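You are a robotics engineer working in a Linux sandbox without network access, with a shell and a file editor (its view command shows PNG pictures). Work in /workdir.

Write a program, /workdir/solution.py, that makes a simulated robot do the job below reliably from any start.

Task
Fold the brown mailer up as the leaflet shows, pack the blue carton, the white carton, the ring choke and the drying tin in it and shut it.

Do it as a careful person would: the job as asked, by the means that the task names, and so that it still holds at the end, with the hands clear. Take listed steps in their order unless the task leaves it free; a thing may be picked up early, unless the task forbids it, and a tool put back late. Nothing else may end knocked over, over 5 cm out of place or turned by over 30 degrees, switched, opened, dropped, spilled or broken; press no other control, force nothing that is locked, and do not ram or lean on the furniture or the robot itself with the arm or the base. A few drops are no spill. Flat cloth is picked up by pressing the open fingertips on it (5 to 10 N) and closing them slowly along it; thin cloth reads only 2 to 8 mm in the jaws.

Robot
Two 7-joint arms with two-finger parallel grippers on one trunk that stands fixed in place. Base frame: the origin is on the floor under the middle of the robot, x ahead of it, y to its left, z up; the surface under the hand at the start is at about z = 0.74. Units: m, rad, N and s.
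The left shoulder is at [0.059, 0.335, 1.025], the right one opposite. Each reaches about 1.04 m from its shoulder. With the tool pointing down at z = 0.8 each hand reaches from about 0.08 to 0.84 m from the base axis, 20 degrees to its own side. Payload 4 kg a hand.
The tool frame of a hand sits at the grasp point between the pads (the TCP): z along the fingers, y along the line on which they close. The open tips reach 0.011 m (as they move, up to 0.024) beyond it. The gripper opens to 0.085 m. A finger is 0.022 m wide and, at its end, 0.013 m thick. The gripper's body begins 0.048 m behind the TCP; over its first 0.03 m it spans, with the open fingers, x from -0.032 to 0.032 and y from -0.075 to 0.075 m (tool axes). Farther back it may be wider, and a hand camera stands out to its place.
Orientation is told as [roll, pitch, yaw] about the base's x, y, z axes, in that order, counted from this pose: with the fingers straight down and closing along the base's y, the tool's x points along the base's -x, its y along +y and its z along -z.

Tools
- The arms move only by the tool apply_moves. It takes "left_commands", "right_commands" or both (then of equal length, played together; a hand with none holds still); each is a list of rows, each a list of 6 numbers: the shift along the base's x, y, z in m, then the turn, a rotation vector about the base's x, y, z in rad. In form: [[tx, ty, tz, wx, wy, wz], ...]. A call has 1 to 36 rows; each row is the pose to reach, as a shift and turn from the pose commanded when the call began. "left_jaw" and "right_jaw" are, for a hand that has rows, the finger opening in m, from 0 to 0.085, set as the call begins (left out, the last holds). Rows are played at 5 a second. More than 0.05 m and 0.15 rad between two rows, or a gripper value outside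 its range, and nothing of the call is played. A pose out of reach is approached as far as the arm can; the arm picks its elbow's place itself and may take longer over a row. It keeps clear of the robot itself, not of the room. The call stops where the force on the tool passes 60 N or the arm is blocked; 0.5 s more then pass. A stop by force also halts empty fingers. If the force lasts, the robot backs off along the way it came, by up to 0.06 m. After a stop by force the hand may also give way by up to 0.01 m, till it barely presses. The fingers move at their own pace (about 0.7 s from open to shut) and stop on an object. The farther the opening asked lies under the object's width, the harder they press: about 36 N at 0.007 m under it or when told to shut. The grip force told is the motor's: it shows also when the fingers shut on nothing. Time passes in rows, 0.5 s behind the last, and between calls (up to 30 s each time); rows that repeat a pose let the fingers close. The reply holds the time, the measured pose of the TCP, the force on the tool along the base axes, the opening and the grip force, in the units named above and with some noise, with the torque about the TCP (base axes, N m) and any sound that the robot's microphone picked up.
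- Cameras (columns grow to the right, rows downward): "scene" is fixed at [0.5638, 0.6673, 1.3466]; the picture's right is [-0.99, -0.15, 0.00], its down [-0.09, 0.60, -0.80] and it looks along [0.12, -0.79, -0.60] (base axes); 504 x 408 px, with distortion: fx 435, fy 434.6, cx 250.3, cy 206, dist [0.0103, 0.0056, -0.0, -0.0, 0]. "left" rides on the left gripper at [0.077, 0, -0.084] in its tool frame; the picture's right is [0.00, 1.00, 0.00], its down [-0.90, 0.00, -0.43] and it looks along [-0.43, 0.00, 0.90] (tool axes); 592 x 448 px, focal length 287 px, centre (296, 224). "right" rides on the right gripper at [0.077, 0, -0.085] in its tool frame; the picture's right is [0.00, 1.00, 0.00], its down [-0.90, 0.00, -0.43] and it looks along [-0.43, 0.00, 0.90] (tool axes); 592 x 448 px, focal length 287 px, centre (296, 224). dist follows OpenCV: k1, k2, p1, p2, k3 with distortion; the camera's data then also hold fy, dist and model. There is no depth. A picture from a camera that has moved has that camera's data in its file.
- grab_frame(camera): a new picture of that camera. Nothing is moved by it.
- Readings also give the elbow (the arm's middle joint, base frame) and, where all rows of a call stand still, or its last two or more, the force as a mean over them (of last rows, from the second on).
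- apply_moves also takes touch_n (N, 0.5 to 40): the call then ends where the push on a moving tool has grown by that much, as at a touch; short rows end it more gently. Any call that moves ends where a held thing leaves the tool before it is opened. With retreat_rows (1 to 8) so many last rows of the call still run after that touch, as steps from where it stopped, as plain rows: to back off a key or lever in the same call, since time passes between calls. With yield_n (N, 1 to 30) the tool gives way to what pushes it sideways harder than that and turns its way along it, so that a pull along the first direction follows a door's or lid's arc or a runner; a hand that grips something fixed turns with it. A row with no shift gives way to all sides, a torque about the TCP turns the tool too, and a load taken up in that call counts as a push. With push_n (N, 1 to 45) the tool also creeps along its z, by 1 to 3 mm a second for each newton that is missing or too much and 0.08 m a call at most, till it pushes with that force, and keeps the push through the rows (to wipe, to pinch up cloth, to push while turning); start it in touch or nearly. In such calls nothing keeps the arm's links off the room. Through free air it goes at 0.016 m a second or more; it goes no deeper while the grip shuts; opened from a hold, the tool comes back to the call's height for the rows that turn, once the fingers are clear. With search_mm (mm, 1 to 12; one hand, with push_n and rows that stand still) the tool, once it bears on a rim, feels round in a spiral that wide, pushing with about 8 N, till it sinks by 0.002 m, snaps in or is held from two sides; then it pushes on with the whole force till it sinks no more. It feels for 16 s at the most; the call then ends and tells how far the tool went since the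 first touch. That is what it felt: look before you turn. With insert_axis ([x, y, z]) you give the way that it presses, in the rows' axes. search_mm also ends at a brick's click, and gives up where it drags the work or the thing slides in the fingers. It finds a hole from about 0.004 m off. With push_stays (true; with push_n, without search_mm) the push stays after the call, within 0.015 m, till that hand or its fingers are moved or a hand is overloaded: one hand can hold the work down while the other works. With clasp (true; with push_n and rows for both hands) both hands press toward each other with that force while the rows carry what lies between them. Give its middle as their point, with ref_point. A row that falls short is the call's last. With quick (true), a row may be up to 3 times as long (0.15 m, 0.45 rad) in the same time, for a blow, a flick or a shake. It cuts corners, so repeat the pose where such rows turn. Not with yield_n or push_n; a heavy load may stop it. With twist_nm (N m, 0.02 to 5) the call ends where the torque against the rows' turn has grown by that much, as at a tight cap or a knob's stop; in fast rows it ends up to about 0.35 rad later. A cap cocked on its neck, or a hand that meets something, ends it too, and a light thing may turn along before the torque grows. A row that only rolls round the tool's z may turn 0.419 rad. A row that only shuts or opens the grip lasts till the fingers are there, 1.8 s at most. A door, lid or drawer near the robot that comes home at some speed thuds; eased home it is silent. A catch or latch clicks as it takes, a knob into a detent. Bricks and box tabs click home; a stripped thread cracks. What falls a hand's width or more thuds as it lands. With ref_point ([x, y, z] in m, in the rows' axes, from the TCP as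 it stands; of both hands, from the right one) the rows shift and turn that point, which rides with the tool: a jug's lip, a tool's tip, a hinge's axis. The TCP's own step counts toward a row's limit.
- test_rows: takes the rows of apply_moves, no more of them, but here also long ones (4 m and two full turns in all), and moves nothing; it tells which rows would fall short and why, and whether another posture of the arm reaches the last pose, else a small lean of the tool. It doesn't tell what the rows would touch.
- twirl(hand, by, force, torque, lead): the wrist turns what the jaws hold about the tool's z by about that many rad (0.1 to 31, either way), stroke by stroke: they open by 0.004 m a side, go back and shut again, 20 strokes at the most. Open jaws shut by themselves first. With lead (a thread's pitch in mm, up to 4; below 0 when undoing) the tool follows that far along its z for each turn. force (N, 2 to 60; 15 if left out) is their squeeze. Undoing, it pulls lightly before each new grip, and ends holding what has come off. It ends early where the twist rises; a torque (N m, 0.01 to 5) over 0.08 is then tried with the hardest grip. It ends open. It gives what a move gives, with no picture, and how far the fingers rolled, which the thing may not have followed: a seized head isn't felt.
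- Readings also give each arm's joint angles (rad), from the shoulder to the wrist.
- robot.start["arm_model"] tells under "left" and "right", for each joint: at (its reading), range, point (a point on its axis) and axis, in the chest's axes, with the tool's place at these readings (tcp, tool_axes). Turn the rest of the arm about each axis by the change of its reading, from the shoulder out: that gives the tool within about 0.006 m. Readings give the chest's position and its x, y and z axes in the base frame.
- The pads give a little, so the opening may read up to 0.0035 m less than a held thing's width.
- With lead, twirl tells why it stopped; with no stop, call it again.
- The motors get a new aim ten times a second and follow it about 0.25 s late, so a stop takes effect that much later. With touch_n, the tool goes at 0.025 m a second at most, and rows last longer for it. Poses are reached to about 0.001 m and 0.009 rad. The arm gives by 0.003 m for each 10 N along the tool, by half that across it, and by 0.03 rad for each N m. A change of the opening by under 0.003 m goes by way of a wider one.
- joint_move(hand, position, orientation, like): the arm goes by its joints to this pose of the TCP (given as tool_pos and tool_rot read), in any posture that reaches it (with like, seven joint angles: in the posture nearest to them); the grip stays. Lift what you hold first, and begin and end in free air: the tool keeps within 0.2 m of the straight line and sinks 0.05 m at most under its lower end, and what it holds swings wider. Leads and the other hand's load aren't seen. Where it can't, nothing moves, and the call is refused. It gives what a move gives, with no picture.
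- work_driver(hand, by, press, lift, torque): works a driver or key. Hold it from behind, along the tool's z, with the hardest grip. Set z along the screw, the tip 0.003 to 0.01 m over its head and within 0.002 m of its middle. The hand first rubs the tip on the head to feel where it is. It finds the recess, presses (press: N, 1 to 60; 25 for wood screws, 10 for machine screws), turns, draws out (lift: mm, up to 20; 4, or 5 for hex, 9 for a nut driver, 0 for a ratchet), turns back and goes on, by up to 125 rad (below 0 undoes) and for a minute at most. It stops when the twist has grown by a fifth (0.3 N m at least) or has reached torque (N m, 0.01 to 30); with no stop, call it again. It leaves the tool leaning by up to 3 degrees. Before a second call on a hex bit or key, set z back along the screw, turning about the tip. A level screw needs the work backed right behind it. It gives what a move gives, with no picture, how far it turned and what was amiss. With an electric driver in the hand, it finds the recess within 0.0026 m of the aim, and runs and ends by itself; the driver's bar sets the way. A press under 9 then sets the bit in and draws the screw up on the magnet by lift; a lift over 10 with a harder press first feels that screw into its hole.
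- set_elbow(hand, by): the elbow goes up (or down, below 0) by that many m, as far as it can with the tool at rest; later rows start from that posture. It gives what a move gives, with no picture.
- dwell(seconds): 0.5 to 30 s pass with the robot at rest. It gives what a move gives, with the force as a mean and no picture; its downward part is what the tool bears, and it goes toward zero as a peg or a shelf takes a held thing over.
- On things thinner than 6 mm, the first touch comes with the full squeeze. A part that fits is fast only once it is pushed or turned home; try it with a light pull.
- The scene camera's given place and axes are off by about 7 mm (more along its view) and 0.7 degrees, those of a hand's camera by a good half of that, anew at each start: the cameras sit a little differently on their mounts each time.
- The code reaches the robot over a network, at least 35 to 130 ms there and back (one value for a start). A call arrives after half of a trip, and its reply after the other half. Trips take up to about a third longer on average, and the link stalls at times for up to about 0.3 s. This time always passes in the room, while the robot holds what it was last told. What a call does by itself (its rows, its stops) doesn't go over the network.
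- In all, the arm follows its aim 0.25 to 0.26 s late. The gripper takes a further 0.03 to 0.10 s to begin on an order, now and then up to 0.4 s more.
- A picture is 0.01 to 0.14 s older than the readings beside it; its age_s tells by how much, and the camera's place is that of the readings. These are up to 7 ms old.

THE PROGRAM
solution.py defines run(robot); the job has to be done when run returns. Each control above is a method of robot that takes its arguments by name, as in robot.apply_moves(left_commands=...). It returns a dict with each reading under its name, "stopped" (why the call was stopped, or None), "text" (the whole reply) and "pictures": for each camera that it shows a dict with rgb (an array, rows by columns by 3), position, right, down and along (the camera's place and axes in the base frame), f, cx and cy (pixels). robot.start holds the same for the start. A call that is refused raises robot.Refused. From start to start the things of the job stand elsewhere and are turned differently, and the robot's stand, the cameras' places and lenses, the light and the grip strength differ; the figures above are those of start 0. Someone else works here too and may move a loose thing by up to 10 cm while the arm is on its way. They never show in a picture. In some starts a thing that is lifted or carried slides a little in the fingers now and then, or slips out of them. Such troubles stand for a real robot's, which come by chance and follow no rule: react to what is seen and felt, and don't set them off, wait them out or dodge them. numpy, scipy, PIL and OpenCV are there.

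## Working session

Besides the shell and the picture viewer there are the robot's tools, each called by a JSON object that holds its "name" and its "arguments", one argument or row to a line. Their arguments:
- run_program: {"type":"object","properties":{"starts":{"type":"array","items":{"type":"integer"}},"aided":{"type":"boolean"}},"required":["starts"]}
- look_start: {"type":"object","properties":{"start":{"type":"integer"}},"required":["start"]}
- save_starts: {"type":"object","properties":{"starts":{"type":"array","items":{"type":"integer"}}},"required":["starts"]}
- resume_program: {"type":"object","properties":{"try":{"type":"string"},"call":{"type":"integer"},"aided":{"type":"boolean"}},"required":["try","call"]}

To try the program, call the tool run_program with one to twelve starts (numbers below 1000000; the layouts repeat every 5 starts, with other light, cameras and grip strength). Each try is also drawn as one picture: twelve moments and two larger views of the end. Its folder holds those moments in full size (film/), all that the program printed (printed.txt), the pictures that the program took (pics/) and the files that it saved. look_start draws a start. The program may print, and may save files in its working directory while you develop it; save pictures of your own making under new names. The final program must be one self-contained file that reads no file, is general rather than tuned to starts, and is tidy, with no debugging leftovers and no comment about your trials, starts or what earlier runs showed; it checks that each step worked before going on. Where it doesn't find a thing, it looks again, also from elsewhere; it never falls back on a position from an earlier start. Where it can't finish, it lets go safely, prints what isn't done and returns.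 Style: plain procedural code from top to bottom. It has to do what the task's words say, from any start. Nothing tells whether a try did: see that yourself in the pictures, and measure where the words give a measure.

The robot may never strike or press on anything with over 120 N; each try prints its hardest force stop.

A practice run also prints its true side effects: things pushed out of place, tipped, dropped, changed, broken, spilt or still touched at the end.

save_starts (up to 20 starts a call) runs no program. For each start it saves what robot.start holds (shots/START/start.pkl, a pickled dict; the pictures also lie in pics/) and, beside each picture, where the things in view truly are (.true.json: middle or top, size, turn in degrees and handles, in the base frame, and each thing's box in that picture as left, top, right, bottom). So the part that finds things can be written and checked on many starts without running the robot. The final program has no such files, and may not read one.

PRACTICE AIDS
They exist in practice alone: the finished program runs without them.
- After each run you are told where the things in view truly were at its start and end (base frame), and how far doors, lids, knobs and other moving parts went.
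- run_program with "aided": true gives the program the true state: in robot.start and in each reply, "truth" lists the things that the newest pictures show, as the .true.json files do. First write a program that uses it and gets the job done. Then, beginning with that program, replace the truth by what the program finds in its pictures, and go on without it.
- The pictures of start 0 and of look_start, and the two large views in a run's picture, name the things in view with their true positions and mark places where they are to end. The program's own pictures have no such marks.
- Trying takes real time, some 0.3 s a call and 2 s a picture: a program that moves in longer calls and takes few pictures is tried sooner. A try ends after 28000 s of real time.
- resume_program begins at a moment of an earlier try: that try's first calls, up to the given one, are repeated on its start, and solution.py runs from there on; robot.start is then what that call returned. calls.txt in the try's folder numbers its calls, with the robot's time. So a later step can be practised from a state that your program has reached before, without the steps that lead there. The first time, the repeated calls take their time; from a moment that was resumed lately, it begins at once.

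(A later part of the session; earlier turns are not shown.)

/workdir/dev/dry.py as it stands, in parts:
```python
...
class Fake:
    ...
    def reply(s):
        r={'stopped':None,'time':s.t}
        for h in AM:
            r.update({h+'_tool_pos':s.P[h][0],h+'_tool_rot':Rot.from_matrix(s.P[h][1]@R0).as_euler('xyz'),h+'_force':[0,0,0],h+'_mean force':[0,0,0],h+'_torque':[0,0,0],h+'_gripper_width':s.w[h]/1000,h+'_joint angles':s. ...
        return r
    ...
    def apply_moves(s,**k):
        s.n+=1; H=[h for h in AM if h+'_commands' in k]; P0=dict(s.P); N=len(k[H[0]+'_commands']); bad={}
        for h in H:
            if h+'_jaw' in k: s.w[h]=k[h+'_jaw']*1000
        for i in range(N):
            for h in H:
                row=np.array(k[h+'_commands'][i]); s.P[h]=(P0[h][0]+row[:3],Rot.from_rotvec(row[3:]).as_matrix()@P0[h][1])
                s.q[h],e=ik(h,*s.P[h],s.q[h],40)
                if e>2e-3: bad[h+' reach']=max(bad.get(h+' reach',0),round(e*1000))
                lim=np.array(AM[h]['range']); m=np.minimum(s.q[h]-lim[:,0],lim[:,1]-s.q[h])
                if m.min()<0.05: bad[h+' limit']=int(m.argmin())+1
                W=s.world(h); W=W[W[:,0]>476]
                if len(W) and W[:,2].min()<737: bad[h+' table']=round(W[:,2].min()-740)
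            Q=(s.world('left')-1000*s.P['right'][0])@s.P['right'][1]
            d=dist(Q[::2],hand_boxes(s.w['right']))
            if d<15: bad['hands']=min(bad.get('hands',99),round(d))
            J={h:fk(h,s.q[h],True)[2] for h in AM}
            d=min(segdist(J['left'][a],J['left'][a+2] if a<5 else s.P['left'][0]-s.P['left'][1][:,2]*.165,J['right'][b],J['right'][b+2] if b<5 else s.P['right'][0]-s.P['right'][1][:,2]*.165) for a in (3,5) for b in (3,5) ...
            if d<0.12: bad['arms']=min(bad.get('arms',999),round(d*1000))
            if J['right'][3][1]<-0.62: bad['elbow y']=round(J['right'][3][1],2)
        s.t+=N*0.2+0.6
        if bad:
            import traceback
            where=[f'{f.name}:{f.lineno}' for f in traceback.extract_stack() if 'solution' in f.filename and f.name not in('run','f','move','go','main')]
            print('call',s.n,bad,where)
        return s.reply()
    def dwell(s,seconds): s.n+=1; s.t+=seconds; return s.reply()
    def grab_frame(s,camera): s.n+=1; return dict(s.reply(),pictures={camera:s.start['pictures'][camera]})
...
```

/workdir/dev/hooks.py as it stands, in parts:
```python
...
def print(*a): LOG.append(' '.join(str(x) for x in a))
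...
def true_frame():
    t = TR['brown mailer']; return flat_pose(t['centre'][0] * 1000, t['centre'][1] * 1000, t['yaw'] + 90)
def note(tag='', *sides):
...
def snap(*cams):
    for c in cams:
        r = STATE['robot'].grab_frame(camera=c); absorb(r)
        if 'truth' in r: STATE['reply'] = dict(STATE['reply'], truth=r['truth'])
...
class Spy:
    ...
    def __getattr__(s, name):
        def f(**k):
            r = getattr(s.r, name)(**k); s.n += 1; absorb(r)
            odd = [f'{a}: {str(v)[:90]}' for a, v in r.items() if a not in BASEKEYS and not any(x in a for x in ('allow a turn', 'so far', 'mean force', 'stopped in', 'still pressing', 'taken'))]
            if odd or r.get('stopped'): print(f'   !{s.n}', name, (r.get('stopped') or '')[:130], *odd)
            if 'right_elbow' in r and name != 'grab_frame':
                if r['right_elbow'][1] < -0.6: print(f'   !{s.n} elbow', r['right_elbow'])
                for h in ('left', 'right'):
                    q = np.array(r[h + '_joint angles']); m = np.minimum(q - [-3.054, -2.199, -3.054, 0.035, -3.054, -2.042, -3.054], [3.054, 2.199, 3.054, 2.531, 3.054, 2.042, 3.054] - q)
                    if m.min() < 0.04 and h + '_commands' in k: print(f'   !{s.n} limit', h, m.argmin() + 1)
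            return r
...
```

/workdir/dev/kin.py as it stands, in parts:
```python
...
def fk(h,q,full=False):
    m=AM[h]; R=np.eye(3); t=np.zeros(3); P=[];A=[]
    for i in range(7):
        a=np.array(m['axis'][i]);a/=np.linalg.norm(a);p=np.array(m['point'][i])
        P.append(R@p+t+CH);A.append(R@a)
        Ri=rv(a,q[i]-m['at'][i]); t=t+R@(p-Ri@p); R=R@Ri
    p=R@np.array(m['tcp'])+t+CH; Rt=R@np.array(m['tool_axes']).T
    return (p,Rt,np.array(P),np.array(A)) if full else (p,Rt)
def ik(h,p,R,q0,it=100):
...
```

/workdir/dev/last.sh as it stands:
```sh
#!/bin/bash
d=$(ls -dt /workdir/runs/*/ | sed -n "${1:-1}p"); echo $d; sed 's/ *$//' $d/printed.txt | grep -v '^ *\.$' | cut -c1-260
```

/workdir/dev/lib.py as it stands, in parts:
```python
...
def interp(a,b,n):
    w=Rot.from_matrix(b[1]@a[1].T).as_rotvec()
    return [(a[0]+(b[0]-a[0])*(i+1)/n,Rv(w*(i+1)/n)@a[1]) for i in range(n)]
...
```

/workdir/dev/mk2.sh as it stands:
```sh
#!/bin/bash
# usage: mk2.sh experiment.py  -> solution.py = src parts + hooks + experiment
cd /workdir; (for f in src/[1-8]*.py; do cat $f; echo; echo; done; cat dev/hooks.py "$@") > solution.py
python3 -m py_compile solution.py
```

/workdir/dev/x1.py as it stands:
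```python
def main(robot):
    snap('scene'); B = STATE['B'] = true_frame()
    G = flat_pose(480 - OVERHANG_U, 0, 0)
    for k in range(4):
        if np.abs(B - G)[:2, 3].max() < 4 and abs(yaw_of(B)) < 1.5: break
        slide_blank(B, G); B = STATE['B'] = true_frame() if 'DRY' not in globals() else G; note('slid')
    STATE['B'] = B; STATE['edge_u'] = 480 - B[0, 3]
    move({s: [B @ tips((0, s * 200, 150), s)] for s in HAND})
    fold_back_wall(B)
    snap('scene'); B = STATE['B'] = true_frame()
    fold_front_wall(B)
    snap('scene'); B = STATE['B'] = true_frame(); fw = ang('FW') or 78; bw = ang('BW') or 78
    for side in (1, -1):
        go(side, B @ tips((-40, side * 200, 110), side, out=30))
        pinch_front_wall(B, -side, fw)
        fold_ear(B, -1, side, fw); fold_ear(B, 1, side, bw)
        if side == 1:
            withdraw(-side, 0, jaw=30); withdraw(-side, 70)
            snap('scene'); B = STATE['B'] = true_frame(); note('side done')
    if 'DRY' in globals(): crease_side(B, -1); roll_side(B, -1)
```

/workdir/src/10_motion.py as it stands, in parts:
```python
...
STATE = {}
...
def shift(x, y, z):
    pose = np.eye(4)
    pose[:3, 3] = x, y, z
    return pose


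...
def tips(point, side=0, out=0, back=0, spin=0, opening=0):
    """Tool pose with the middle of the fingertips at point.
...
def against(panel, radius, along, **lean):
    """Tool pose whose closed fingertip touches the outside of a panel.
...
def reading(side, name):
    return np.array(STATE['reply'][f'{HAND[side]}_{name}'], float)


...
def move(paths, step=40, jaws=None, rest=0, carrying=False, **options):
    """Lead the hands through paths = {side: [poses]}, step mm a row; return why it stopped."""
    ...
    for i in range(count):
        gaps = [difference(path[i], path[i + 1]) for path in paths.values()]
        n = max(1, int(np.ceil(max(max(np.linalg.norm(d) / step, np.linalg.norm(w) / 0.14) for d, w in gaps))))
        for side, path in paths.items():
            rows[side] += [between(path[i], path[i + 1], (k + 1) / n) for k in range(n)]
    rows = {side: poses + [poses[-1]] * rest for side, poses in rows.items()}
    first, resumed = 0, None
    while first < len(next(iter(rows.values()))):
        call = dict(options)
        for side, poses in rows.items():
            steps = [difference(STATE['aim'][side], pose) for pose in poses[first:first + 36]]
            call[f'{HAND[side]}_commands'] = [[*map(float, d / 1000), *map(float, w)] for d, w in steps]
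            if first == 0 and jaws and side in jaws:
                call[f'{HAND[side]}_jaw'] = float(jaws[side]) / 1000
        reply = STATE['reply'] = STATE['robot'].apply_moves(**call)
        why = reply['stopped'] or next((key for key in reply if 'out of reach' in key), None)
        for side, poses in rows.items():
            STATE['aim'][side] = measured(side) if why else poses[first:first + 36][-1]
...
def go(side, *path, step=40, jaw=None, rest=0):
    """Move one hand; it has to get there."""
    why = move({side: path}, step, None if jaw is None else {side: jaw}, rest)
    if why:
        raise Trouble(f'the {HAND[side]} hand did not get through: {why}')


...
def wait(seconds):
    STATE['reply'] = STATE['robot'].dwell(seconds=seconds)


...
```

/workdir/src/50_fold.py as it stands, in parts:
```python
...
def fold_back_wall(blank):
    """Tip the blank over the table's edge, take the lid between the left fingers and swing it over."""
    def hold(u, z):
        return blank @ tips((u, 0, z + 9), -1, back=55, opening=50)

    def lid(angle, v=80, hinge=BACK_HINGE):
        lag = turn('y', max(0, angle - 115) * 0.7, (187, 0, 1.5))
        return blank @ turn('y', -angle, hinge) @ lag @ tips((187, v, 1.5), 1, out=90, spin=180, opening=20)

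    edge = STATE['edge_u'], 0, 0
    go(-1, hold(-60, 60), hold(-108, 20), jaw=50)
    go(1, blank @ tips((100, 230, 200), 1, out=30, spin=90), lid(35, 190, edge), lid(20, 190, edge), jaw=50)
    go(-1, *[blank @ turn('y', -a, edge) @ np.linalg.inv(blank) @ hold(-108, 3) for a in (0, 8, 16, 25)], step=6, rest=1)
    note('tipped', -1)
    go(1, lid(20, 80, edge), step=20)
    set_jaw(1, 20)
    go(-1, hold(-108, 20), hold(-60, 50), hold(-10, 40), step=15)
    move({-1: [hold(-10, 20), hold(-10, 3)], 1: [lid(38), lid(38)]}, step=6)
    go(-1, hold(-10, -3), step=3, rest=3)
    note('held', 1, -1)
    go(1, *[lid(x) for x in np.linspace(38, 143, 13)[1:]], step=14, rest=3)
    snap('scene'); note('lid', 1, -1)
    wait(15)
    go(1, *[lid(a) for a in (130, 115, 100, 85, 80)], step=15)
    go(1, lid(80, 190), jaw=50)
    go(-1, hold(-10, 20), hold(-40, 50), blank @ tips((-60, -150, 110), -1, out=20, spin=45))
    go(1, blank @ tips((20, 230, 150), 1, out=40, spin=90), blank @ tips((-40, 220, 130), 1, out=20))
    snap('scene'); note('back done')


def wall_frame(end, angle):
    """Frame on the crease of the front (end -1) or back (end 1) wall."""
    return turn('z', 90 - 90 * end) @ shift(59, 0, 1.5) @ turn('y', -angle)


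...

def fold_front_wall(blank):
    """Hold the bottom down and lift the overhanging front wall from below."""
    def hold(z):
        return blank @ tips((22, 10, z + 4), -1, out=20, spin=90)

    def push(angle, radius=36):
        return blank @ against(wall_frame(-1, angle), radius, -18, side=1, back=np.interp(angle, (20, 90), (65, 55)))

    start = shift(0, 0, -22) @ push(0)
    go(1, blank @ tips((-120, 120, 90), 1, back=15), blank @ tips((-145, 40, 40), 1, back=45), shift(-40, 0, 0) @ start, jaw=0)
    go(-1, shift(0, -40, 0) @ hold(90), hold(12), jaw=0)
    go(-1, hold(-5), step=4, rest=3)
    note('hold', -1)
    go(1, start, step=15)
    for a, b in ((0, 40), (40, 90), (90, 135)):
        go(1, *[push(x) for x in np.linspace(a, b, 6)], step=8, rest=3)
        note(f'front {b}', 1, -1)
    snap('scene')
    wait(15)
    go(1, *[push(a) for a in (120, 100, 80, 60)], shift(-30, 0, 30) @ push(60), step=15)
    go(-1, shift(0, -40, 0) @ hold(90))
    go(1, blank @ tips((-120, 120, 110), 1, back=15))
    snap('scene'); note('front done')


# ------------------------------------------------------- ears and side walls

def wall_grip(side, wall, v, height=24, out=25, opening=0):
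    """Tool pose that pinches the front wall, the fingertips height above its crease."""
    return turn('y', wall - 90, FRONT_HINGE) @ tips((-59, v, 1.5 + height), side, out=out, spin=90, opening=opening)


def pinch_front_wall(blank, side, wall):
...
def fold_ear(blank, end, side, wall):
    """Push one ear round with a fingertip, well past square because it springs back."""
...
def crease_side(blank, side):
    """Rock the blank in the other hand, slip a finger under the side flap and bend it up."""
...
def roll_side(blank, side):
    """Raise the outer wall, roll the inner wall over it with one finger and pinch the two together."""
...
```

{"name": "resume_program", "arguments": {
  "try": "runs/015_start2",
  "call": 9,
  "aided": true
}}

```text
start 2: the program ran to its end; ended at 121 s after 35 calls; force stops 0; side effects: none; picture: runs/018_start2/film.png
truly, at the start (base frame, m): brown mailer middle [0.602, 0.003, 0.741], turned -96.0 degrees; blue carton middle [0.609, -0.319, 0.751], turned -85.0 degrees; brown mailer inside top [0.606, 0.002, 0.743], turned -96.0 degrees; white carton middle [0.649, 0.289, 0.751], turned -58.0 degrees; ring choke middle [0.727, 0.217, 0.75], turned -57.0 degrees; drying tin middle [0.731, -0.298, 0.75], turned -84.0 degrees; brown mailer right inner wall middle [0.581, -0.188, 0.741], turned to 0.0 degrees (shut 90.0, open 0.0); brown mailer right wall top middle [0.585, -0.156, 0.741], turned to 0.0 degrees (shut 90.0, open 0.0); brown mailer right front ear middle [0.503, -0.108, 0.741], turned to -0.0 degrees (shut 90.0, open 0.0); brown mailer right outer wall middle [0.588, -0.124, 0.741], turned to -0.0 degrees (shut 90.0, open 0.0); brown mailer left front ear middle [0.529, 0.133, 0.741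], turned to -0.0 degrees (shut 90.0, open 0.0); brown mailer left inner wall middle [0.623, 0.193, 0.741], turned to 0.0 degrees (shut 90.0, open 0.0); brown mailer left wall top middle [0.62, 0.162, 0.741], turned to 0.0 degrees (shut 90.0, open 0.0); brown mailer left outer wall middle [0.616, 0.13, 0.741], turned to -0.0 degrees (shut 90.0, open 0.0); brown mailer right back ear middle [0.675, -0.127, 0.741], turned to 0.0 degrees (shut 90.0, open 0.0); brown mailer front wall middle [0.515, 0.012, 0.741], turned to 0.0 degrees (shut 90.0, open 0.0)
truly, at the end (base frame, m): brown mailer middle [0.555, 0.002, 0.741], turned -94.0 degrees; blue carton middle [0.609, -0.319, 0.751], turned -85.0 degrees; brown mailer inside top [0.559, 0.002, 0.743], turned -94.0 degrees; white carton middle [0.649, 0.289, 0.751], turned -58.0 degrees; ring choke middle [0.727, 0.217, 0.75], turned -57.0 degrees; drying tin middle [0.731, -0.298, 0.75], turned -84.0 degrees; brown mailer right front ear middle [0.461, -0.113, 0.747], turned to 0.3 degrees (shut 90.0, open 0.0); brown mailer left inner wall middle [0.568, 0.194, 0.743], turned to 0.0 degrees (shut 90.0, open 0.0); brown mailer front wall middle [0.468, 0.008, 0.747], turned to 11.7 degrees (shut 90.0, open 0.0); brown mailer left wall top middle [0.566, 0.162, 0.742], turned to -0.1 degrees (shut 90.0, open 0.0); brown mailer right outer wall middle [0.546, -0.125, 0.742], turned to 0.8 degrees (shut 90.0, open 0.0); brown mailer left outer wall middle [0.564, 0.13, 0.742], turned to 0.8 degrees (shut 90.0, open 0.0); brown mailer left front ear middle [0.477, 0.129, 0.747], turned to 0.0 degrees (shut 90.0, open 0.0); brown mailer right wall top middle [0.544, -0.157, 0.742], turned to -0.1 degrees (shut 90.0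, open 0.0); brown mailer left lid wing middle [0.661, 0.104, 0.851], turned to 0.6 degrees (shut 90.0, open 0.0); brown mailer left back ear middle [0.632, 0.118, 0.767], turned to 0.1 degrees (shut 90.0, open 0.0)
truly, parts that move: brown mailer right inner wall turns from 90 (shut) to 0 (open) degrees: 0 at the start, 0 to 0.1 on the way, 0.1 at the end; brown mailer right wall top turns from 90 (shut) to 0 (open) degrees: 0 at the start, -0.1 to 0 on the way, -0.1 at the end; brown mailer right front ear turns from 90 (shut) to 0 (open) degrees: -0 at the start, -0 to 0.3 on the way, 0.3 at the end; brown mailer right outer wall turns from 90 (shut) to 0 (open) degrees: -0 at the start, -0 to 2.1 on the way, 0.8 at the end; brown mailer left front ear turns from 90 (shut) to 0 (open) degrees: -0 at the start, -0 to -0 on the way, 0 at the end; brown mailer left inner wall turns from 90 (shut) to 0 (open) degrees: 0 at the start, 0 to 0 on the way, 0 at the end; brown mailer left wall top turns from 90 (shut) to 0 (open) degrees: 0 at the start, -0.1 to 0 on the way, -0.1 at the end; brown mailer left outer wall turns from 90 (shut) to 0 (open) degrees: -0 at the start, -0 to 2.1 on the way, 0.8 at the end
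                                                                                                                                                                                                                                                                                                                                                                                                                                                                                                                                                                                                                                                                                                                                                                                                                                                                                                                                                                                                                                                                                                                                                                                                                                                                                                                                                                                                                                                                                                                                                                                                                                                                                                                                                                                                                                                                                                                                                                                                                                                                                                                                                                                                                                                                                                                                                                                                                                                                                                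                                                                                                  .
```

```bash
cd /workdir; dev/last.sh
```

```text
/workdir/runs/018_start2/
[5] 30s tipped | r [-110, 1, -2] F[-0.8, -0.7, 1.2] w49.8 | FW=-4 M[548, 1, 766] y0 t19
[10] 40s held | l [160, 79, 81] F[0.4, -0.1, -1.8] w20.0 | r [-8, 2, 12] F[1.1, -0.8, 9.2] w50.1 | BW=25 L=10 M[539, 1, 741] y0 t0
[12] 46s lid | l [-43, 79, 82] F[2.2, -1.1, 4.2] w20.8 | r [-9, 2, 12] F[-0.0, -0.8, 9.0] w50.1 | BW=133 L=2 M[538, 1, 741] y0 t0
[18] 74s back done |  M[537, 1, 741] y0 t0
[22] 83s hold | r [22, 11, 6] F[-3.1, -2.6, 12.0] w0.0 | BW=75 M[538, 1, 741] y0 t0
[24] 87s front 40 | l [-96, 18, 16] F[-2.5, 1.1, -4.2] w0.1 | r [23, 12, 10] F[-3.1, -3.2, 18.7] w0.0 | BW=74 FW=16 M[539, 2, 748] y0 t7
[25] 90s front 90 | l [-73, 17, 36] F[-9.0, 0.6, -5.1] w0.1 | r [28, 13, 17] F[2.2, -2.1, 25.2] w0.0 | BW=72 FW=22 LOW=2 ROW=2 M[545, 3, 757] y-1 t16
[26] 92s front 135 | l [-50, 17, 26] F[-23.9, 3.1, -2.7] w0.1 | r [39, 10, 16] F[16.3, -1.4, 19.1] w0.0 | BW=71 FW=27 LOW=2 ROW=2 M[564, 1, 754] y-4 t12
[32] 115s front done | BW=70 FW=12 M[555, 2, 741] y-4 t0
   !35 apply_moves  right hand out of reach, approached as far as the arm can: row 9 (row 9: joint 4 at its end (1 is at the shoulder); short by 0.008 m and 0.052 rad)
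   !35 limit right 4
Traceback (most recent call last):
  File "solution.py", line 378, in run
    robot = Spy(robot); begin(robot); absorb(robot.start); main(robot)
                                                           ~~~~^^^^^^^
  File "solution.py", line 397, in main
    pinch_front_wall(B, -side, fw)
    ~~~~~~~~~~~~~~~~^^^^^^^^^^^^^^
  File "solution.py", line 263, in pinch_front_wall
    go(side, blank @ tips((-80, side * 120, 150), side, out=25, spin=90), grip @ shift(0, 0, -60), jaw=30)
    ~~^^^^^^^^^^^^^^^^^^^^^^^^^^^^^^^^^^^^^^^^^^^^^^^^^^^^^^^^^^^^^^^^^^^^^^^^^^^^^^^^^^^^^^^^^^^^^^^^^^^^
  File "solution.py", line 147, in go
    raise Trouble(f'the {HAND[side]} hand did not get through: {why}')
<run_path>.Trouble: the right hand did not get through: right hand out of reach, approached as far as the arm can
```

```bash
cd /workdir; python3 - <<'EOF'
s=open('src/50_fold.py').read()
s=s.replace("""    move({-1: [hold(-10, 20), hold(-10, 3)], 1: [lid(38), lid(38)]}, step=6)
    go(-1, hold(-10, -3), step=3, rest=3)
""","""    go(-1, hold(-10, 20), hold(-10, -3), step=6, rest=3)
""").replace("np.linspace(38, 143, 13)[1:]","np.linspace(50, 143, 12)")
a=s.index('def fold_front_wall'); b=s.index('# ------------------------------------------------------- ears')
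s=s[:a]+'''def fold_front_wall(blank):
    """Hold the bottom down and lift the overhanging front wall from below."""
    def hold(u, z):
        return blank @ tips((u, 12, z + 4), -1, out=20, spin=90)

    def push(angle):
        return blank @ against(wall_frame(-1, angle), 38, -18, side=1, back=np.interp(angle, (20, 90), (65, 55)))

    start = shift(0, 0, -22) @ push(0)
    go(1, blank @ tips((-120, 120, 90), 1, back=15), blank @ tips((-145, 40, 40), 1, back=45), shift(-40, 0, 0) @ start, jaw=0)
    go(-1, shift(0, -40, 0) @ hold(-25, 90), hold(-25, 12), jaw=0)
    go(-1, hold(-25, -7), step=4, rest=3)
    note('hold', -1)
    go(1, start, step=15)
    for a, b in ((0, 40), (40, 85)):
        go(1, *[push(x) for x in np.linspace(a, b, 6)], step=8, rest=3)
        note(f'front {b}', 1, -1)
    go(1, push(60), push(38), step=15)
    go(-1, hold(-25, 8), hold(15, 8), hold(15, -7), step=8, rest=3)
    note('hold', 1, -1)
    for a, b in ((45, 85), (85, 135)):
        go(1, *[push(x) for x in np.linspace(a, b, 6)], step=8, rest=3)
        note(f'front {b}', 1, -1)
    snap('scene')
    wait(15)
    go(1, *[push(a) for a in (120, 100, 80, 60)], shift(-30, 0, 30) @ push(60), step=15)
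    go(-1, shift(0, -40, 0) @ hold(15, 90))
    go(1, blank @ tips((-120, 120, 110), 1, back=15))
    snap('scene'); note('front done')


'''+s[b:]
s=s.replace("blank @ tips((-80, side * 120, 150), side, out=25, spin=90), grip","blank @ tips((-50, side * 90, 130), side, out=20, spin=90), grip")
open('src/50_fold.py','w').write(s)
EOF
dev/mk2.sh dev/x1.py; python3 -W ignore dev/dry.py | grep -v "^call [0-9]* {'elbow y': np.float64(-0.6.)} "
```

```text
call 13 {'right table': -3} ['fold_back_wall:206']
call 14 {'left limit': 7} ['fold_back_wall:208']
call 25 {'right table': -7} ['fold_front_wall:239']
call 28 {'hands': 4} ['fold_front_wall:243']
call 29 {'hands': 12} ['fold_front_wall:245']
call 30 {'right table': -7} ['fold_front_wall:246']
call 32 {'hands': 7} ['fold_front_wall:249']
call 35 {'hands': 15} ['fold_front_wall:253']
call 40 {'left limit': 7} []
call 45 {'left limit': 7} ['fold_ear:282']
call 46 {'left limit': 7} ['fold_ear:283']
call 47 {'left limit': 7} ['fold_ear:285']
call 51 {'left limit': 7} ['fold_ear:289']
call 52 {'left limit': 7} ['fold_ear:282']
call 53 {'left limit': 7} ['fold_ear:283']
call 58 {'left limit': 7} ['fold_ear:289']
calls 113 time 222
```

{"name": "resume_program", "arguments": {
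  "try": "runs/015_start2",
  "call": 9,
  "aided": true
}}

```text
start 2: the program ran to its end; ended at 180 s after 63 calls; force stops 0; side effects: sp box front is still touched; picture: runs/019_start2/film.png
truly, at the start (base frame, m): brown mailer middle [0.602, 0.003, 0.741], turned -96.0 degrees; blue carton middle [0.609, -0.319, 0.751], turned -85.0 degrees; brown mailer inside top [0.606, 0.002, 0.743], turned -96.0 degrees; white carton middle [0.649, 0.289, 0.751], turned -58.0 degrees; ring choke middle [0.727, 0.217, 0.75], turned -57.0 degrees; drying tin middle [0.731, -0.298, 0.75], turned -84.0 degrees; brown mailer right inner wall middle [0.581, -0.188, 0.741], turned to 0.0 degrees (shut 90.0, open 0.0); brown mailer right wall top middle [0.585, -0.156, 0.741], turned to 0.0 degrees (shut 90.0, open 0.0); brown mailer right front ear middle [0.503, -0.108, 0.741], turned to -0.0 degrees (shut 90.0, open 0.0); brown mailer right outer wall middle [0.588, -0.124, 0.741], turned to -0.0 degrees (shut 90.0, open 0.0); brown mailer left front ear middle [0.529, 0.133, 0.741], turned to -0.0 degrees (shut 90.0, open 0.0); brown mailer left inner wall middle [0.623, 0.193, 0.741], turned to 0.0 degrees (shut 90.0, open 0.0); brown mailer left wall top middle [0.62, 0.162, 0.741], turned to 0.0 degrees (shut 90.0, open 0.0); brown mailer left outer wall middle [0.616, 0.13, 0.741], turned to -0.0 degrees (shut 90.0, open 0.0); brown mailer right back ear middle [0.675, -0.127, 0.741], turned to 0.0 degrees (shut 90.0, open 0.0); brown mailer front wall middle [0.515, 0.012, 0.741], turned to 0.0 degrees (shut 90.0, open 0.0)
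truly, at the end (base frame, m): brown mailer middle [0.554, 0.0, 0.742], turned -90.0 degrees; blue carton middle [0.609, -0.319, 0.751], turned -85.0 degrees; brown mailer inside top [0.558, 0.0, 0.743], turned -90.0 degrees; white carton middle [0.649, 0.289, 0.751], turned -58.0 degrees; ring choke middle [0.727, 0.217, 0.75], turned -57.0 degrees; drying tin middle [0.731, -0.298, 0.75], turned -84.0 degrees; brown mailer front wall middle [0.487, 0.0, 0.769], turned to 72.3 degrees (shut 90.0, open 0.0); brown mailer left front ear middle [0.512, 0.097, 0.776], turned to 86.7 degrees (shut 90.0, open 0.0); brown mailer right front ear middle [0.487, -0.121, 0.768], turned to 0.1 degrees (shut 90.0, open 0.0); brown mailer left outer wall middle [0.554, 0.128, 0.742], turned to 0.7 degrees (shut 90.0, open 0.0); brown mailer right inner wall middle [0.555, -0.191, 0.743], turned to 0.1 degrees (shut 90.0, open 0.0); brown mailer right wall top middle [0.555, -0.159, 0.742], turned to -0.1 degrees (shut 90.0, open 0.0); brown mailer left back ear middle [0.599, 0.1, 0.777], turned to 80.2 degrees (shut 90.0, open 0.0); brown mailer back wall middle [0.624, 0.0, 0.769], turned to 69.3 degrees (shut 90.0, open 0.0); brown mailer right outer wall middle [0.555, -0.127, 0.742], turned to 0.8 degrees (shut 90.0, open 0.0); brown mailer left wall top middle [0.554, 0.16, 0.743], turned to 0.0 degrees (shut 90.0, open 0.0)
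truly, parts that move: brown mailer right inner wall turns from 90 (shut) to 0 (open) degrees: 0 at the start, 0 to 0.1 on the way, 0.1 at the end; brown mailer right wall top turns from 90 (shut) to 0 (open) degrees: 0 at the start, -0.1 to 0 on the way, -0.1 at the end; brown mailer right front ear turns from 90 (shut) to 0 (open) degrees: -0 at the start, -0 to 0.1 on the way, 0.1 at the end; brown mailer right outer wall turns from 90 (shut) to 0 (open) degrees: -0 at the start, -0 to 1 on the way, 0.8 at the end; brown mailer left front ear turns from 90 (shut) to 0 (open) degrees: -0 at the start, -0 to 151.4 on the way, 86.7 at the end; brown mailer left inner wall turns from 90 (shut) to 0 (open) degrees: 0 at the start, 0 to 0 on the way, 0 at the end; brown mailer left wall top turns from 90 (shut) to 0 (open) degrees: 0 at the start, 0 to 0 on the way, 0 at the end; brown mailer left outer wall turns from 90 (shut) to 0 (open) degrees: -0 at the start, -0.1 to 0.9 on the way, 0.7 at the end
                                                                                                                                                                                                                                                                                                                                                                                                                                                                                                                                                                                                                                                                                                                                                                                                                                                                                                                                                                                                                                                                                                                                                                                                                                                                                                                                                                                                                                      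                                                                                                                                                                                                                                                                                                                                                                                                                                                                                                                                                                                                                                                                                                                                                                                                                                                                                                                                                                                                                                                                                                                                                            .
```

```bash
cd /workdir; dev/last.sh
```

```text
/workdir/runs/019_start2/
[5] 30s tipped | r [-111, 1, -3] F[0.7, 0.7, 2.1] w50.2 | FW=-4 M[548, 0, 766] y0 t19
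[9] 40s held | l [170, 79, 91] F[0.2, 0.2, -2.5] w20.0 | r [-7, 2, 13] F[2.3, -0.7, 11.0] w50.1 | BW=29 FW=2 L=8 M[551, 1, 743] y0 t2
[11] 47s lid | l [-42, 80, 84] F[4.2, -0.8, 7.0] w21.4 | r [-9, 3, 12] F[-0.9, -0.1, 7.9] w50.1 | BW=136 L=2 LBE=-2 M[549, 1, 741] y1 t0
[17] 76s back done |  M[549, 1, 741] y1 t0
[21] 86s hold | r [-24, 14, 6] F[-3.7, -3.0, 15.7] w0.0 | BW=78 M[549, 1, 741] y1 t0
[23] 90s front 40 | l [-96, 18, 17] F[-1.7, 0.8, -6.0] w0.0 | r [-23, 15, 6] F[-1.3, -1.8, 15.0] w0.0 | BW=77 FW=39 M[550, 2, 741] y0 t0
[24] 92s front 85 | l [-71, 18, 40] F[-3.7, -0.2, -2.6] w0.0 | r [-22, 15, 6] F[-0.0, -0.7, 14.3] w0.0 | BW=76 FW=81 M[551, 2, 741] y0 t0
[26] 97s hold | l [-97, 18, 16] F[0.2, 0.1, -0.1] w0.0 | r [16, 14, 6] F[-4.2, -3.7, 15.4] w0.0 | BW=76 FW=40 M[551, 3, 741] y0 t0
[27] 99s front 85 | l [-71, 18, 39] F[-2.9, 0.2, -2.6] w0.0 | r [18, 15, 6] F[-1.1, -1.7, 14.3] w0.0 | BW=75 FW=78 M[554, 3, 741] y0 t0
[28] 102s front 135 | l [-35, 17, 34] F[-3.4, 0.9, 1.7] w0.0 | r [18, 15, 6] F[-0.6, -1.3, 14.1] w0.0 | BW=75 FW=123 M[554, 4, 741] y0 t0
[34] 125s front done | BW=75 FW=73 M[553, 3, 741] y0 t0
[39] 132s pinched | r [-66, -19, 25] F[-0.0, -0.1, 0.1] w3.0 | BW=75 FW=73 M[553, 3, 742] y0 t0
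[40] 134s pressed | r [-66, -19, 25] F[-0.4, -0.0, 4.6] w3.0 | BW=75 FW=73 M[553, 3, 741] y0 t0
[43] 140s ear 90 | l [-37, 102, 36] F[-0.0, 1.2, -0.6] w0.0 | r [-65, -19, 24] F[0.5, -0.0, 4.7] w3.4 | BW=75 FW=73 LFE=90 M[555, 2, 741] y-1 t0
[44] 142s ear 150 | l [-42, 74, 35] F[0.6, 0.7, 0.2] w0.0 | r [-65, -19, 24] F[0.1, -0.5, 4.8] w2.7 | BW=75 FW=72 LFE=151 M[555, 2, 742] y-1 t0
[47] 148s ear done | BW=75 FW=73 LFE=87 M[554, 3, 741] y0 t0
[50] 155s ear 90 | l [37, 103, 34] F[1.0, 1.0, -0.5] w0.0 | r [-66, -20, 24] F[-2.4, -2.2, 6.7] w2.7 | BW=86 FW=74 LBE=89 LFE=87 M[552, 2, 743] y0 t1
[51] 158s ear 150 | l [42, 73, 34] F[-0.4, 0.5, 0.3] w0.0 | r [-66, -20, 24] F[-1.1, -1.8, 5.4] w3.1 | BW=70 FW=73 LBE=140 LFE=87 M[554, 2, 741] y-1 t0
[54] 164s ear done | BW=69 FW=73 LBE=80 LFE=87 M[554, 2, 741] y-1 t0
[57] 166s side done | FW=73 LBE=80 LFE=87 M[553, 2, 741] y0 t0
   !58 elbow [0.3329, -0.6252, 1.1598]
   !59 elbow [0.3315, -0.6207, 1.162]
   !60 elbow [0.3315, -0.6207, 1.162]
   !61 elbow [0.3315, -0.6207, 1.162]
[61] 177s pinched | l [-65, 19, 26] F[0.3, -0.1, 0.2] w3.3 | BW=69 FW=73 LBE=80 LFE=87 M[554, 2, 742] y0 t0
   !62 elbow [0.3315, -0.6207, 1.162]
[62] 178s pressed | l [-65, 19, 25] F[-1.0, 1.3, 5.7] w3.3 | BW=69 FW=72 LBE=80 LFE=87 M[555, 2, 741] y0 t0
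   !63 apply_moves stopped in row 2 (right hand): the arm was blocked; the commanded pose is now the measured one the right upper arm leant on something, up to 78 N:
   !63 elbow [0.3373, -0.6207, 1.1508]
Traceback (most recent call last):
  File "solution.py", line 383, in run
    robot = Spy(robot); begin(robot); absorb(robot.start); main(robot)
                                                           ~~~~^^^^^^^
  File "solution.py", line 403, in main
    fold_ear(B, -1, side, fw); fold_ear(B, 1, side, bw)
    ~~~~~~~~^^^^^^^^^^^^^^^^^
  File "solution.py", line 282, in fold_ear
    go(side, shift(0, side * 70, 50) @ start, shift(0, side * 40, 0) @ start, jaw=0)
    ~~^^^^^^^^^^^^^^^^^^^^^^^^^^^^^^^^^^^^^^^^^^^^^^^^^^^^^^^^^^^^^^^^^^^^^^^^^^^^^^
  File "solution.py", line 147, in go
    raise Trouble(f'the {HAND[side]} hand did not get through: {why}')
<run_path>.Trouble: the right hand did not get through: stopped in row 2 (right hand): the arm was blocked; the commanded pose is now the measured one
```

```bash
cd /workdir
python3 - <<'EOF'
s=open('src/10_motion.py').read()
s=s.replace("""        call = dict(options)
""","""        if -1 in rows and reading(-1, 'elbow')[1] < -0.52:
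            STATE['reply'] = STATE['robot'].set_elbow(hand='right', by=0.15)     # keeps it off the room's wall
        call = dict(options)
""")
open('src/10_motion.py','w').write(s)
s=open('dev/hooks.py').read()
s=s.replace("if r['right_elbow'][1] < -0.6: print(f'   !{s.n} elbow', r['right_elbow'])","if (r['right_elbow'][1] < -0.52 and 'right_commands' in k) or name == 'set_elbow': print(f'   !{s.n}', name, r['right_elbow'])")
open('dev/hooks.py','w').write(s)
s=open('dev/dry.py').read()
s=s.replace("h+'_grasp_force':0}","h+'_grasp_force':0,h+'_elbow':fk(h,s.q[h],True)[2][3]}").replace("    def dwell","""    def set_elbow(s,hand,by):
        s.n+=1; z0=fk(hand,s.q[hand],True)[2][3][2]
        for _ in range(40):
            best=s.q[hand]
            for d in (-0.06,0.06):
                q,e=ik(hand,*s.P[hand],s.q[hand]+np.array([0,0,d,0,0,0,0]))
                if e<1e-3 and fk(hand,q,True)[2][3][2]>fk(hand,best,True)[2][3][2]: best=q
            s.q[hand]=best
            if fk(hand,best,True)[2][3][2]>z0+by: break
        return s.reply()
    def dwell""").replace("J['right'][3][1]<-0.62","J['right'][3][1]<-0.58").replace("round(J['right'][3][1],2)","round(float(J['right'][3][1]),2)")
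open('dev/dry.py','w').write(s)
EOF
grep -n "" runs/019_start2/calls.txt | sed -n '40,45p;63,68p' | tr '\n' ';'
cat > dev/x3.py <<'EOF'
def main(robot):
    snap('scene'); B = STATE['B'] = true_frame(); fw = 73; bw = 69
    side = -1
    go(side, B @ tips((-40, side * 200, 110), side, out=30))
    pinch_front_wall(B, -side, fw)
    fold_ear(B, -1, side, fw); fold_ear(B, 1, side, bw)
    go(-side, B @ shift(0, 0, -4) @ wall_grip(-side, 87, -side * 20), step=5, rest=3); snap('scene'); note('upright', -side)
    crease_side(B, side); roll_side(B, side)
EOF
dev/mk2.sh dev/x3.py
```

```text
40:40 120.9 s apply_moves;41:41 122.1 s apply_moves;42:42 124.9 s apply_moves;43:43 125.0 s grab_frame;44:44 125.2 s grab_frame;45:45 127.0 s apply_moves;63:63 163.8 s apply_moves;64:64 165.2 s apply_moves;65:65 166.2 s apply_moves;66:66 166.4 s grab_frame;67:67 169.2 s apply_moves;68:68 173.0 s apply_moves;
```

{"name": "resume_program", "arguments": {
  "try": "runs/019_start2",
  "call": 66,
  "aided": true
}}

```text
start 2: the program ran to its end; ended at 183 s after 8 calls; force stops 0; side effects: sp box front is still touched; picture: runs/020_start2/film.png
truly, at the start (base frame, m): brown mailer middle [0.602, 0.003, 0.741], turned -96.0 degrees; blue carton middle [0.609, -0.319, 0.751], turned -85.0 degrees; brown mailer inside top [0.606, 0.002, 0.743], turned -96.0 degrees; white carton middle [0.649, 0.289, 0.751], turned -58.0 degrees; ring choke middle [0.727, 0.217, 0.75], turned -57.0 degrees; drying tin middle [0.731, -0.298, 0.75], turned -84.0 degrees; brown mailer right inner wall middle [0.581, -0.188, 0.741], turned to 0.0 degrees (shut 90.0, open 0.0); brown mailer right wall top middle [0.585, -0.156, 0.741], turned to 0.0 degrees (shut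 90.0, open 0.0); brown mailer right front ear middle [0.503, -0.108, 0.741], turned to -0.0 degrees (shut 90.0, open 0.0); brown mailer right outer wall middle [0.588, -0.124, 0.741], turned to -0.0 degrees (shut 90.0, open 0.0); brown mailer left front ear middle [0.529, 0.133, 0.741], turned to -0.0 degrees (shut 90.0, open 0.0); brown mailer left inner wall middle [0.623, 0.193, 0.741], turned to 0.0 degrees (shut 90.0, open 0.0); brown mailer left wall top middle [0.62, 0.162, 0.741], turned to 0.0 degrees (shut 90.0, open 0.0); brown mailer left outer wall middle [0.616, 0.13, 0.741], turned to -0.0 degrees (shut 90.0, open 0.0); brown mailer right back ear middle [0.675, -0.127, 0.741], turned to 0.0 degrees (shut 90.0, open 0.0); brown mailer front wall middle [0.515, 0.012, 0.741], turned to 0.0 degrees (shut 90.0, open 0.0)
truly, at the end (base frame, m): brown mailer middle [0.554, 0.001, 0.742], turned -90.0 degrees; brown mailer inside top [0.558, 0.001, 0.743], turned -90.0 degrees; white carton middle [0.649, 0.289, 0.751], turned -58.0 degrees; ring choke middle [0.727, 0.217, 0.75], turned -57.0 degrees; drying tin middle [0.731, -0.298, 0.75], turned -84.0 degrees; brown mailer front wall middle [0.487, 0.001, 0.769], turned to 72.5 degrees (shut 90.0, open 0.0); brown mailer left front ear middle [0.512, 0.098, 0.776], turned to 85.1 degrees (shut 90.0, open 0.0); brown mailer right front ear middle [0.487, -0.12, 0.768], turned to 0.1 degrees (shut 90.0, open 0.0); brown mailer right inner wall middle [0.554, -0.19, 0.743], turned to 0.1 degrees (shut 90.0, open 0.0); brown mailer left outer wall middle [0.554, 0.129, 0.742], turned to 0.6 degrees (shut 90.0, open 0.0); brown mailer right wall top middle [0.554, -0.159, 0.742], turned to -0.1 degrees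 (shut 90.0, open 0.0); brown mailer left back ear middle [0.6, 0.1, 0.777], turned to 80.8 degrees (shut 90.0, open 0.0); brown mailer back wall middle [0.624, 0.001, 0.769], turned to 68.3 degrees (shut 90.0, open 0.0); brown mailer right outer wall middle [0.554, -0.126, 0.742], turned to 0.6 degrees (shut 90.0, open 0.0); brown mailer left wall top middle [0.554, 0.161, 0.742], turned to -0.0 degrees (shut 90.0, open 0.0); brown mailer left inner wall middle [0.554, 0.193, 0.742], turned to 0.0 degrees (shut 90.0, open 0.0)
truly, parts that move: brown mailer right inner wall turns from 90 (shut) to 0 (open) degrees: 0 at the start, 0 to 0.1 on the way, 0.1 at the end; brown mailer right wall top turns from 90 (shut) to 0 (open) degrees: 0 at the start, -0.1 to 0 on the way, -0.1 at the end; brown mailer right front ear turns from 90 (shut) to 0 (open) degrees: -0 at the start, -0 to 0.1 on the way, 0.1 at the end; brown mailer right outer wall turns from 90 (shut) to 0 (open) degrees: -0 at the start, -0 to 0.6 on the way, 0.6 at the end; brown mailer left front ear turns from 90 (shut) to 0 (open) degrees: -0 at the start, -0 to 148.4 on the way, 85.1 at the end; brown mailer left inner wall turns from 90 (shut) to 0 (open) degrees: 0 at the start, 0 to 0 on the way, 0 at the end; brown mailer left wall top turns from 90 (shut) to 0 (open) degrees: 0 at the start, 0 to 0 on the way, -0 at the end; brown mailer left outer wall turns from 90 (shut) to 0 (open) degrees: -0 at the start, -0.1 to 0.6 on the way, 0.6 at the end
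                                                                                                                                                                                                                                                                                                                                                                                                                                                                                                                                                                                                                                                                                                                                                                                                                                                                                                                                                                                                                                                                                                                                                                                                                                                                                                                                                                                                                                                                                                                                                                                                                                                                                                                                                                                                                                                                                                                                                                                                                                                                                                                                                                                                                                                                                                                                                                                                                                                                                                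                                                                                                  .
```

```bash
cd /workdir; dev/last.sh
```

```text
/workdir/runs/020_start2/
   !2 apply_moves [0.3346, -0.6194, 1.1612]
[5] 177s pinched | l [-65, 21, 25] F[-0.0, -0.1, -0.1] w3.4 | BW=68 FW=73 LBE=81 LFE=85 M[554, 2, 742] y0 t0
[6] 178s pressed | l [-65, 20, 25] F[-1.0, 1.2, 5.2] w3.4 | BW=68 FW=73 LBE=81 LFE=85 M[554, 2, 741] y0 t0
   !7 set_elbow [0.3035, -0.5255, 1.3074]
   !8 apply_moves stopped in row 4 (right hand): the arm was blocked (upper arm on something outside); the commanded pose is now the measured one the right upper arm leant on something, up to 31 N:
   !8 apply_moves [0.2853, -0.6383, 1.2031]
   !8 limit right 7
Traceback (most recent call last):
  File "solution.py", line 385, in run
    robot = Spy(robot); begin(robot); absorb(robot.start); main(robot)
                                                           ~~~~^^^^^^^
  File "solution.py", line 395, in main
    fold_ear(B, -1, side, fw); fold_ear(B, 1, side, bw)
    ~~~~~~~~^^^^^^^^^^^^^^^^^
  File "solution.py", line 284, in fold_ear
    go(side, shift(0, side * 70, 50) @ start, shift(0, side * 40, 0) @ start, jaw=0)
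    ~~^^^^^^^^^^^^^^^^^^^^^^^^^^^^^^^^^^^^^^^^^^^^^^^^^^^^^^^^^^^^^^^^^^^^^^^^^^^^^^
  File "solution.py", line 149, in go
    raise Trouble(f'the {HAND[side]} hand did not get through: {why}')
<run_path>.Trouble: the right hand did not get through: stopped in row 4 (right hand): the arm was blocked (upper arm on something outside); the commanded pose is now the measured one
```

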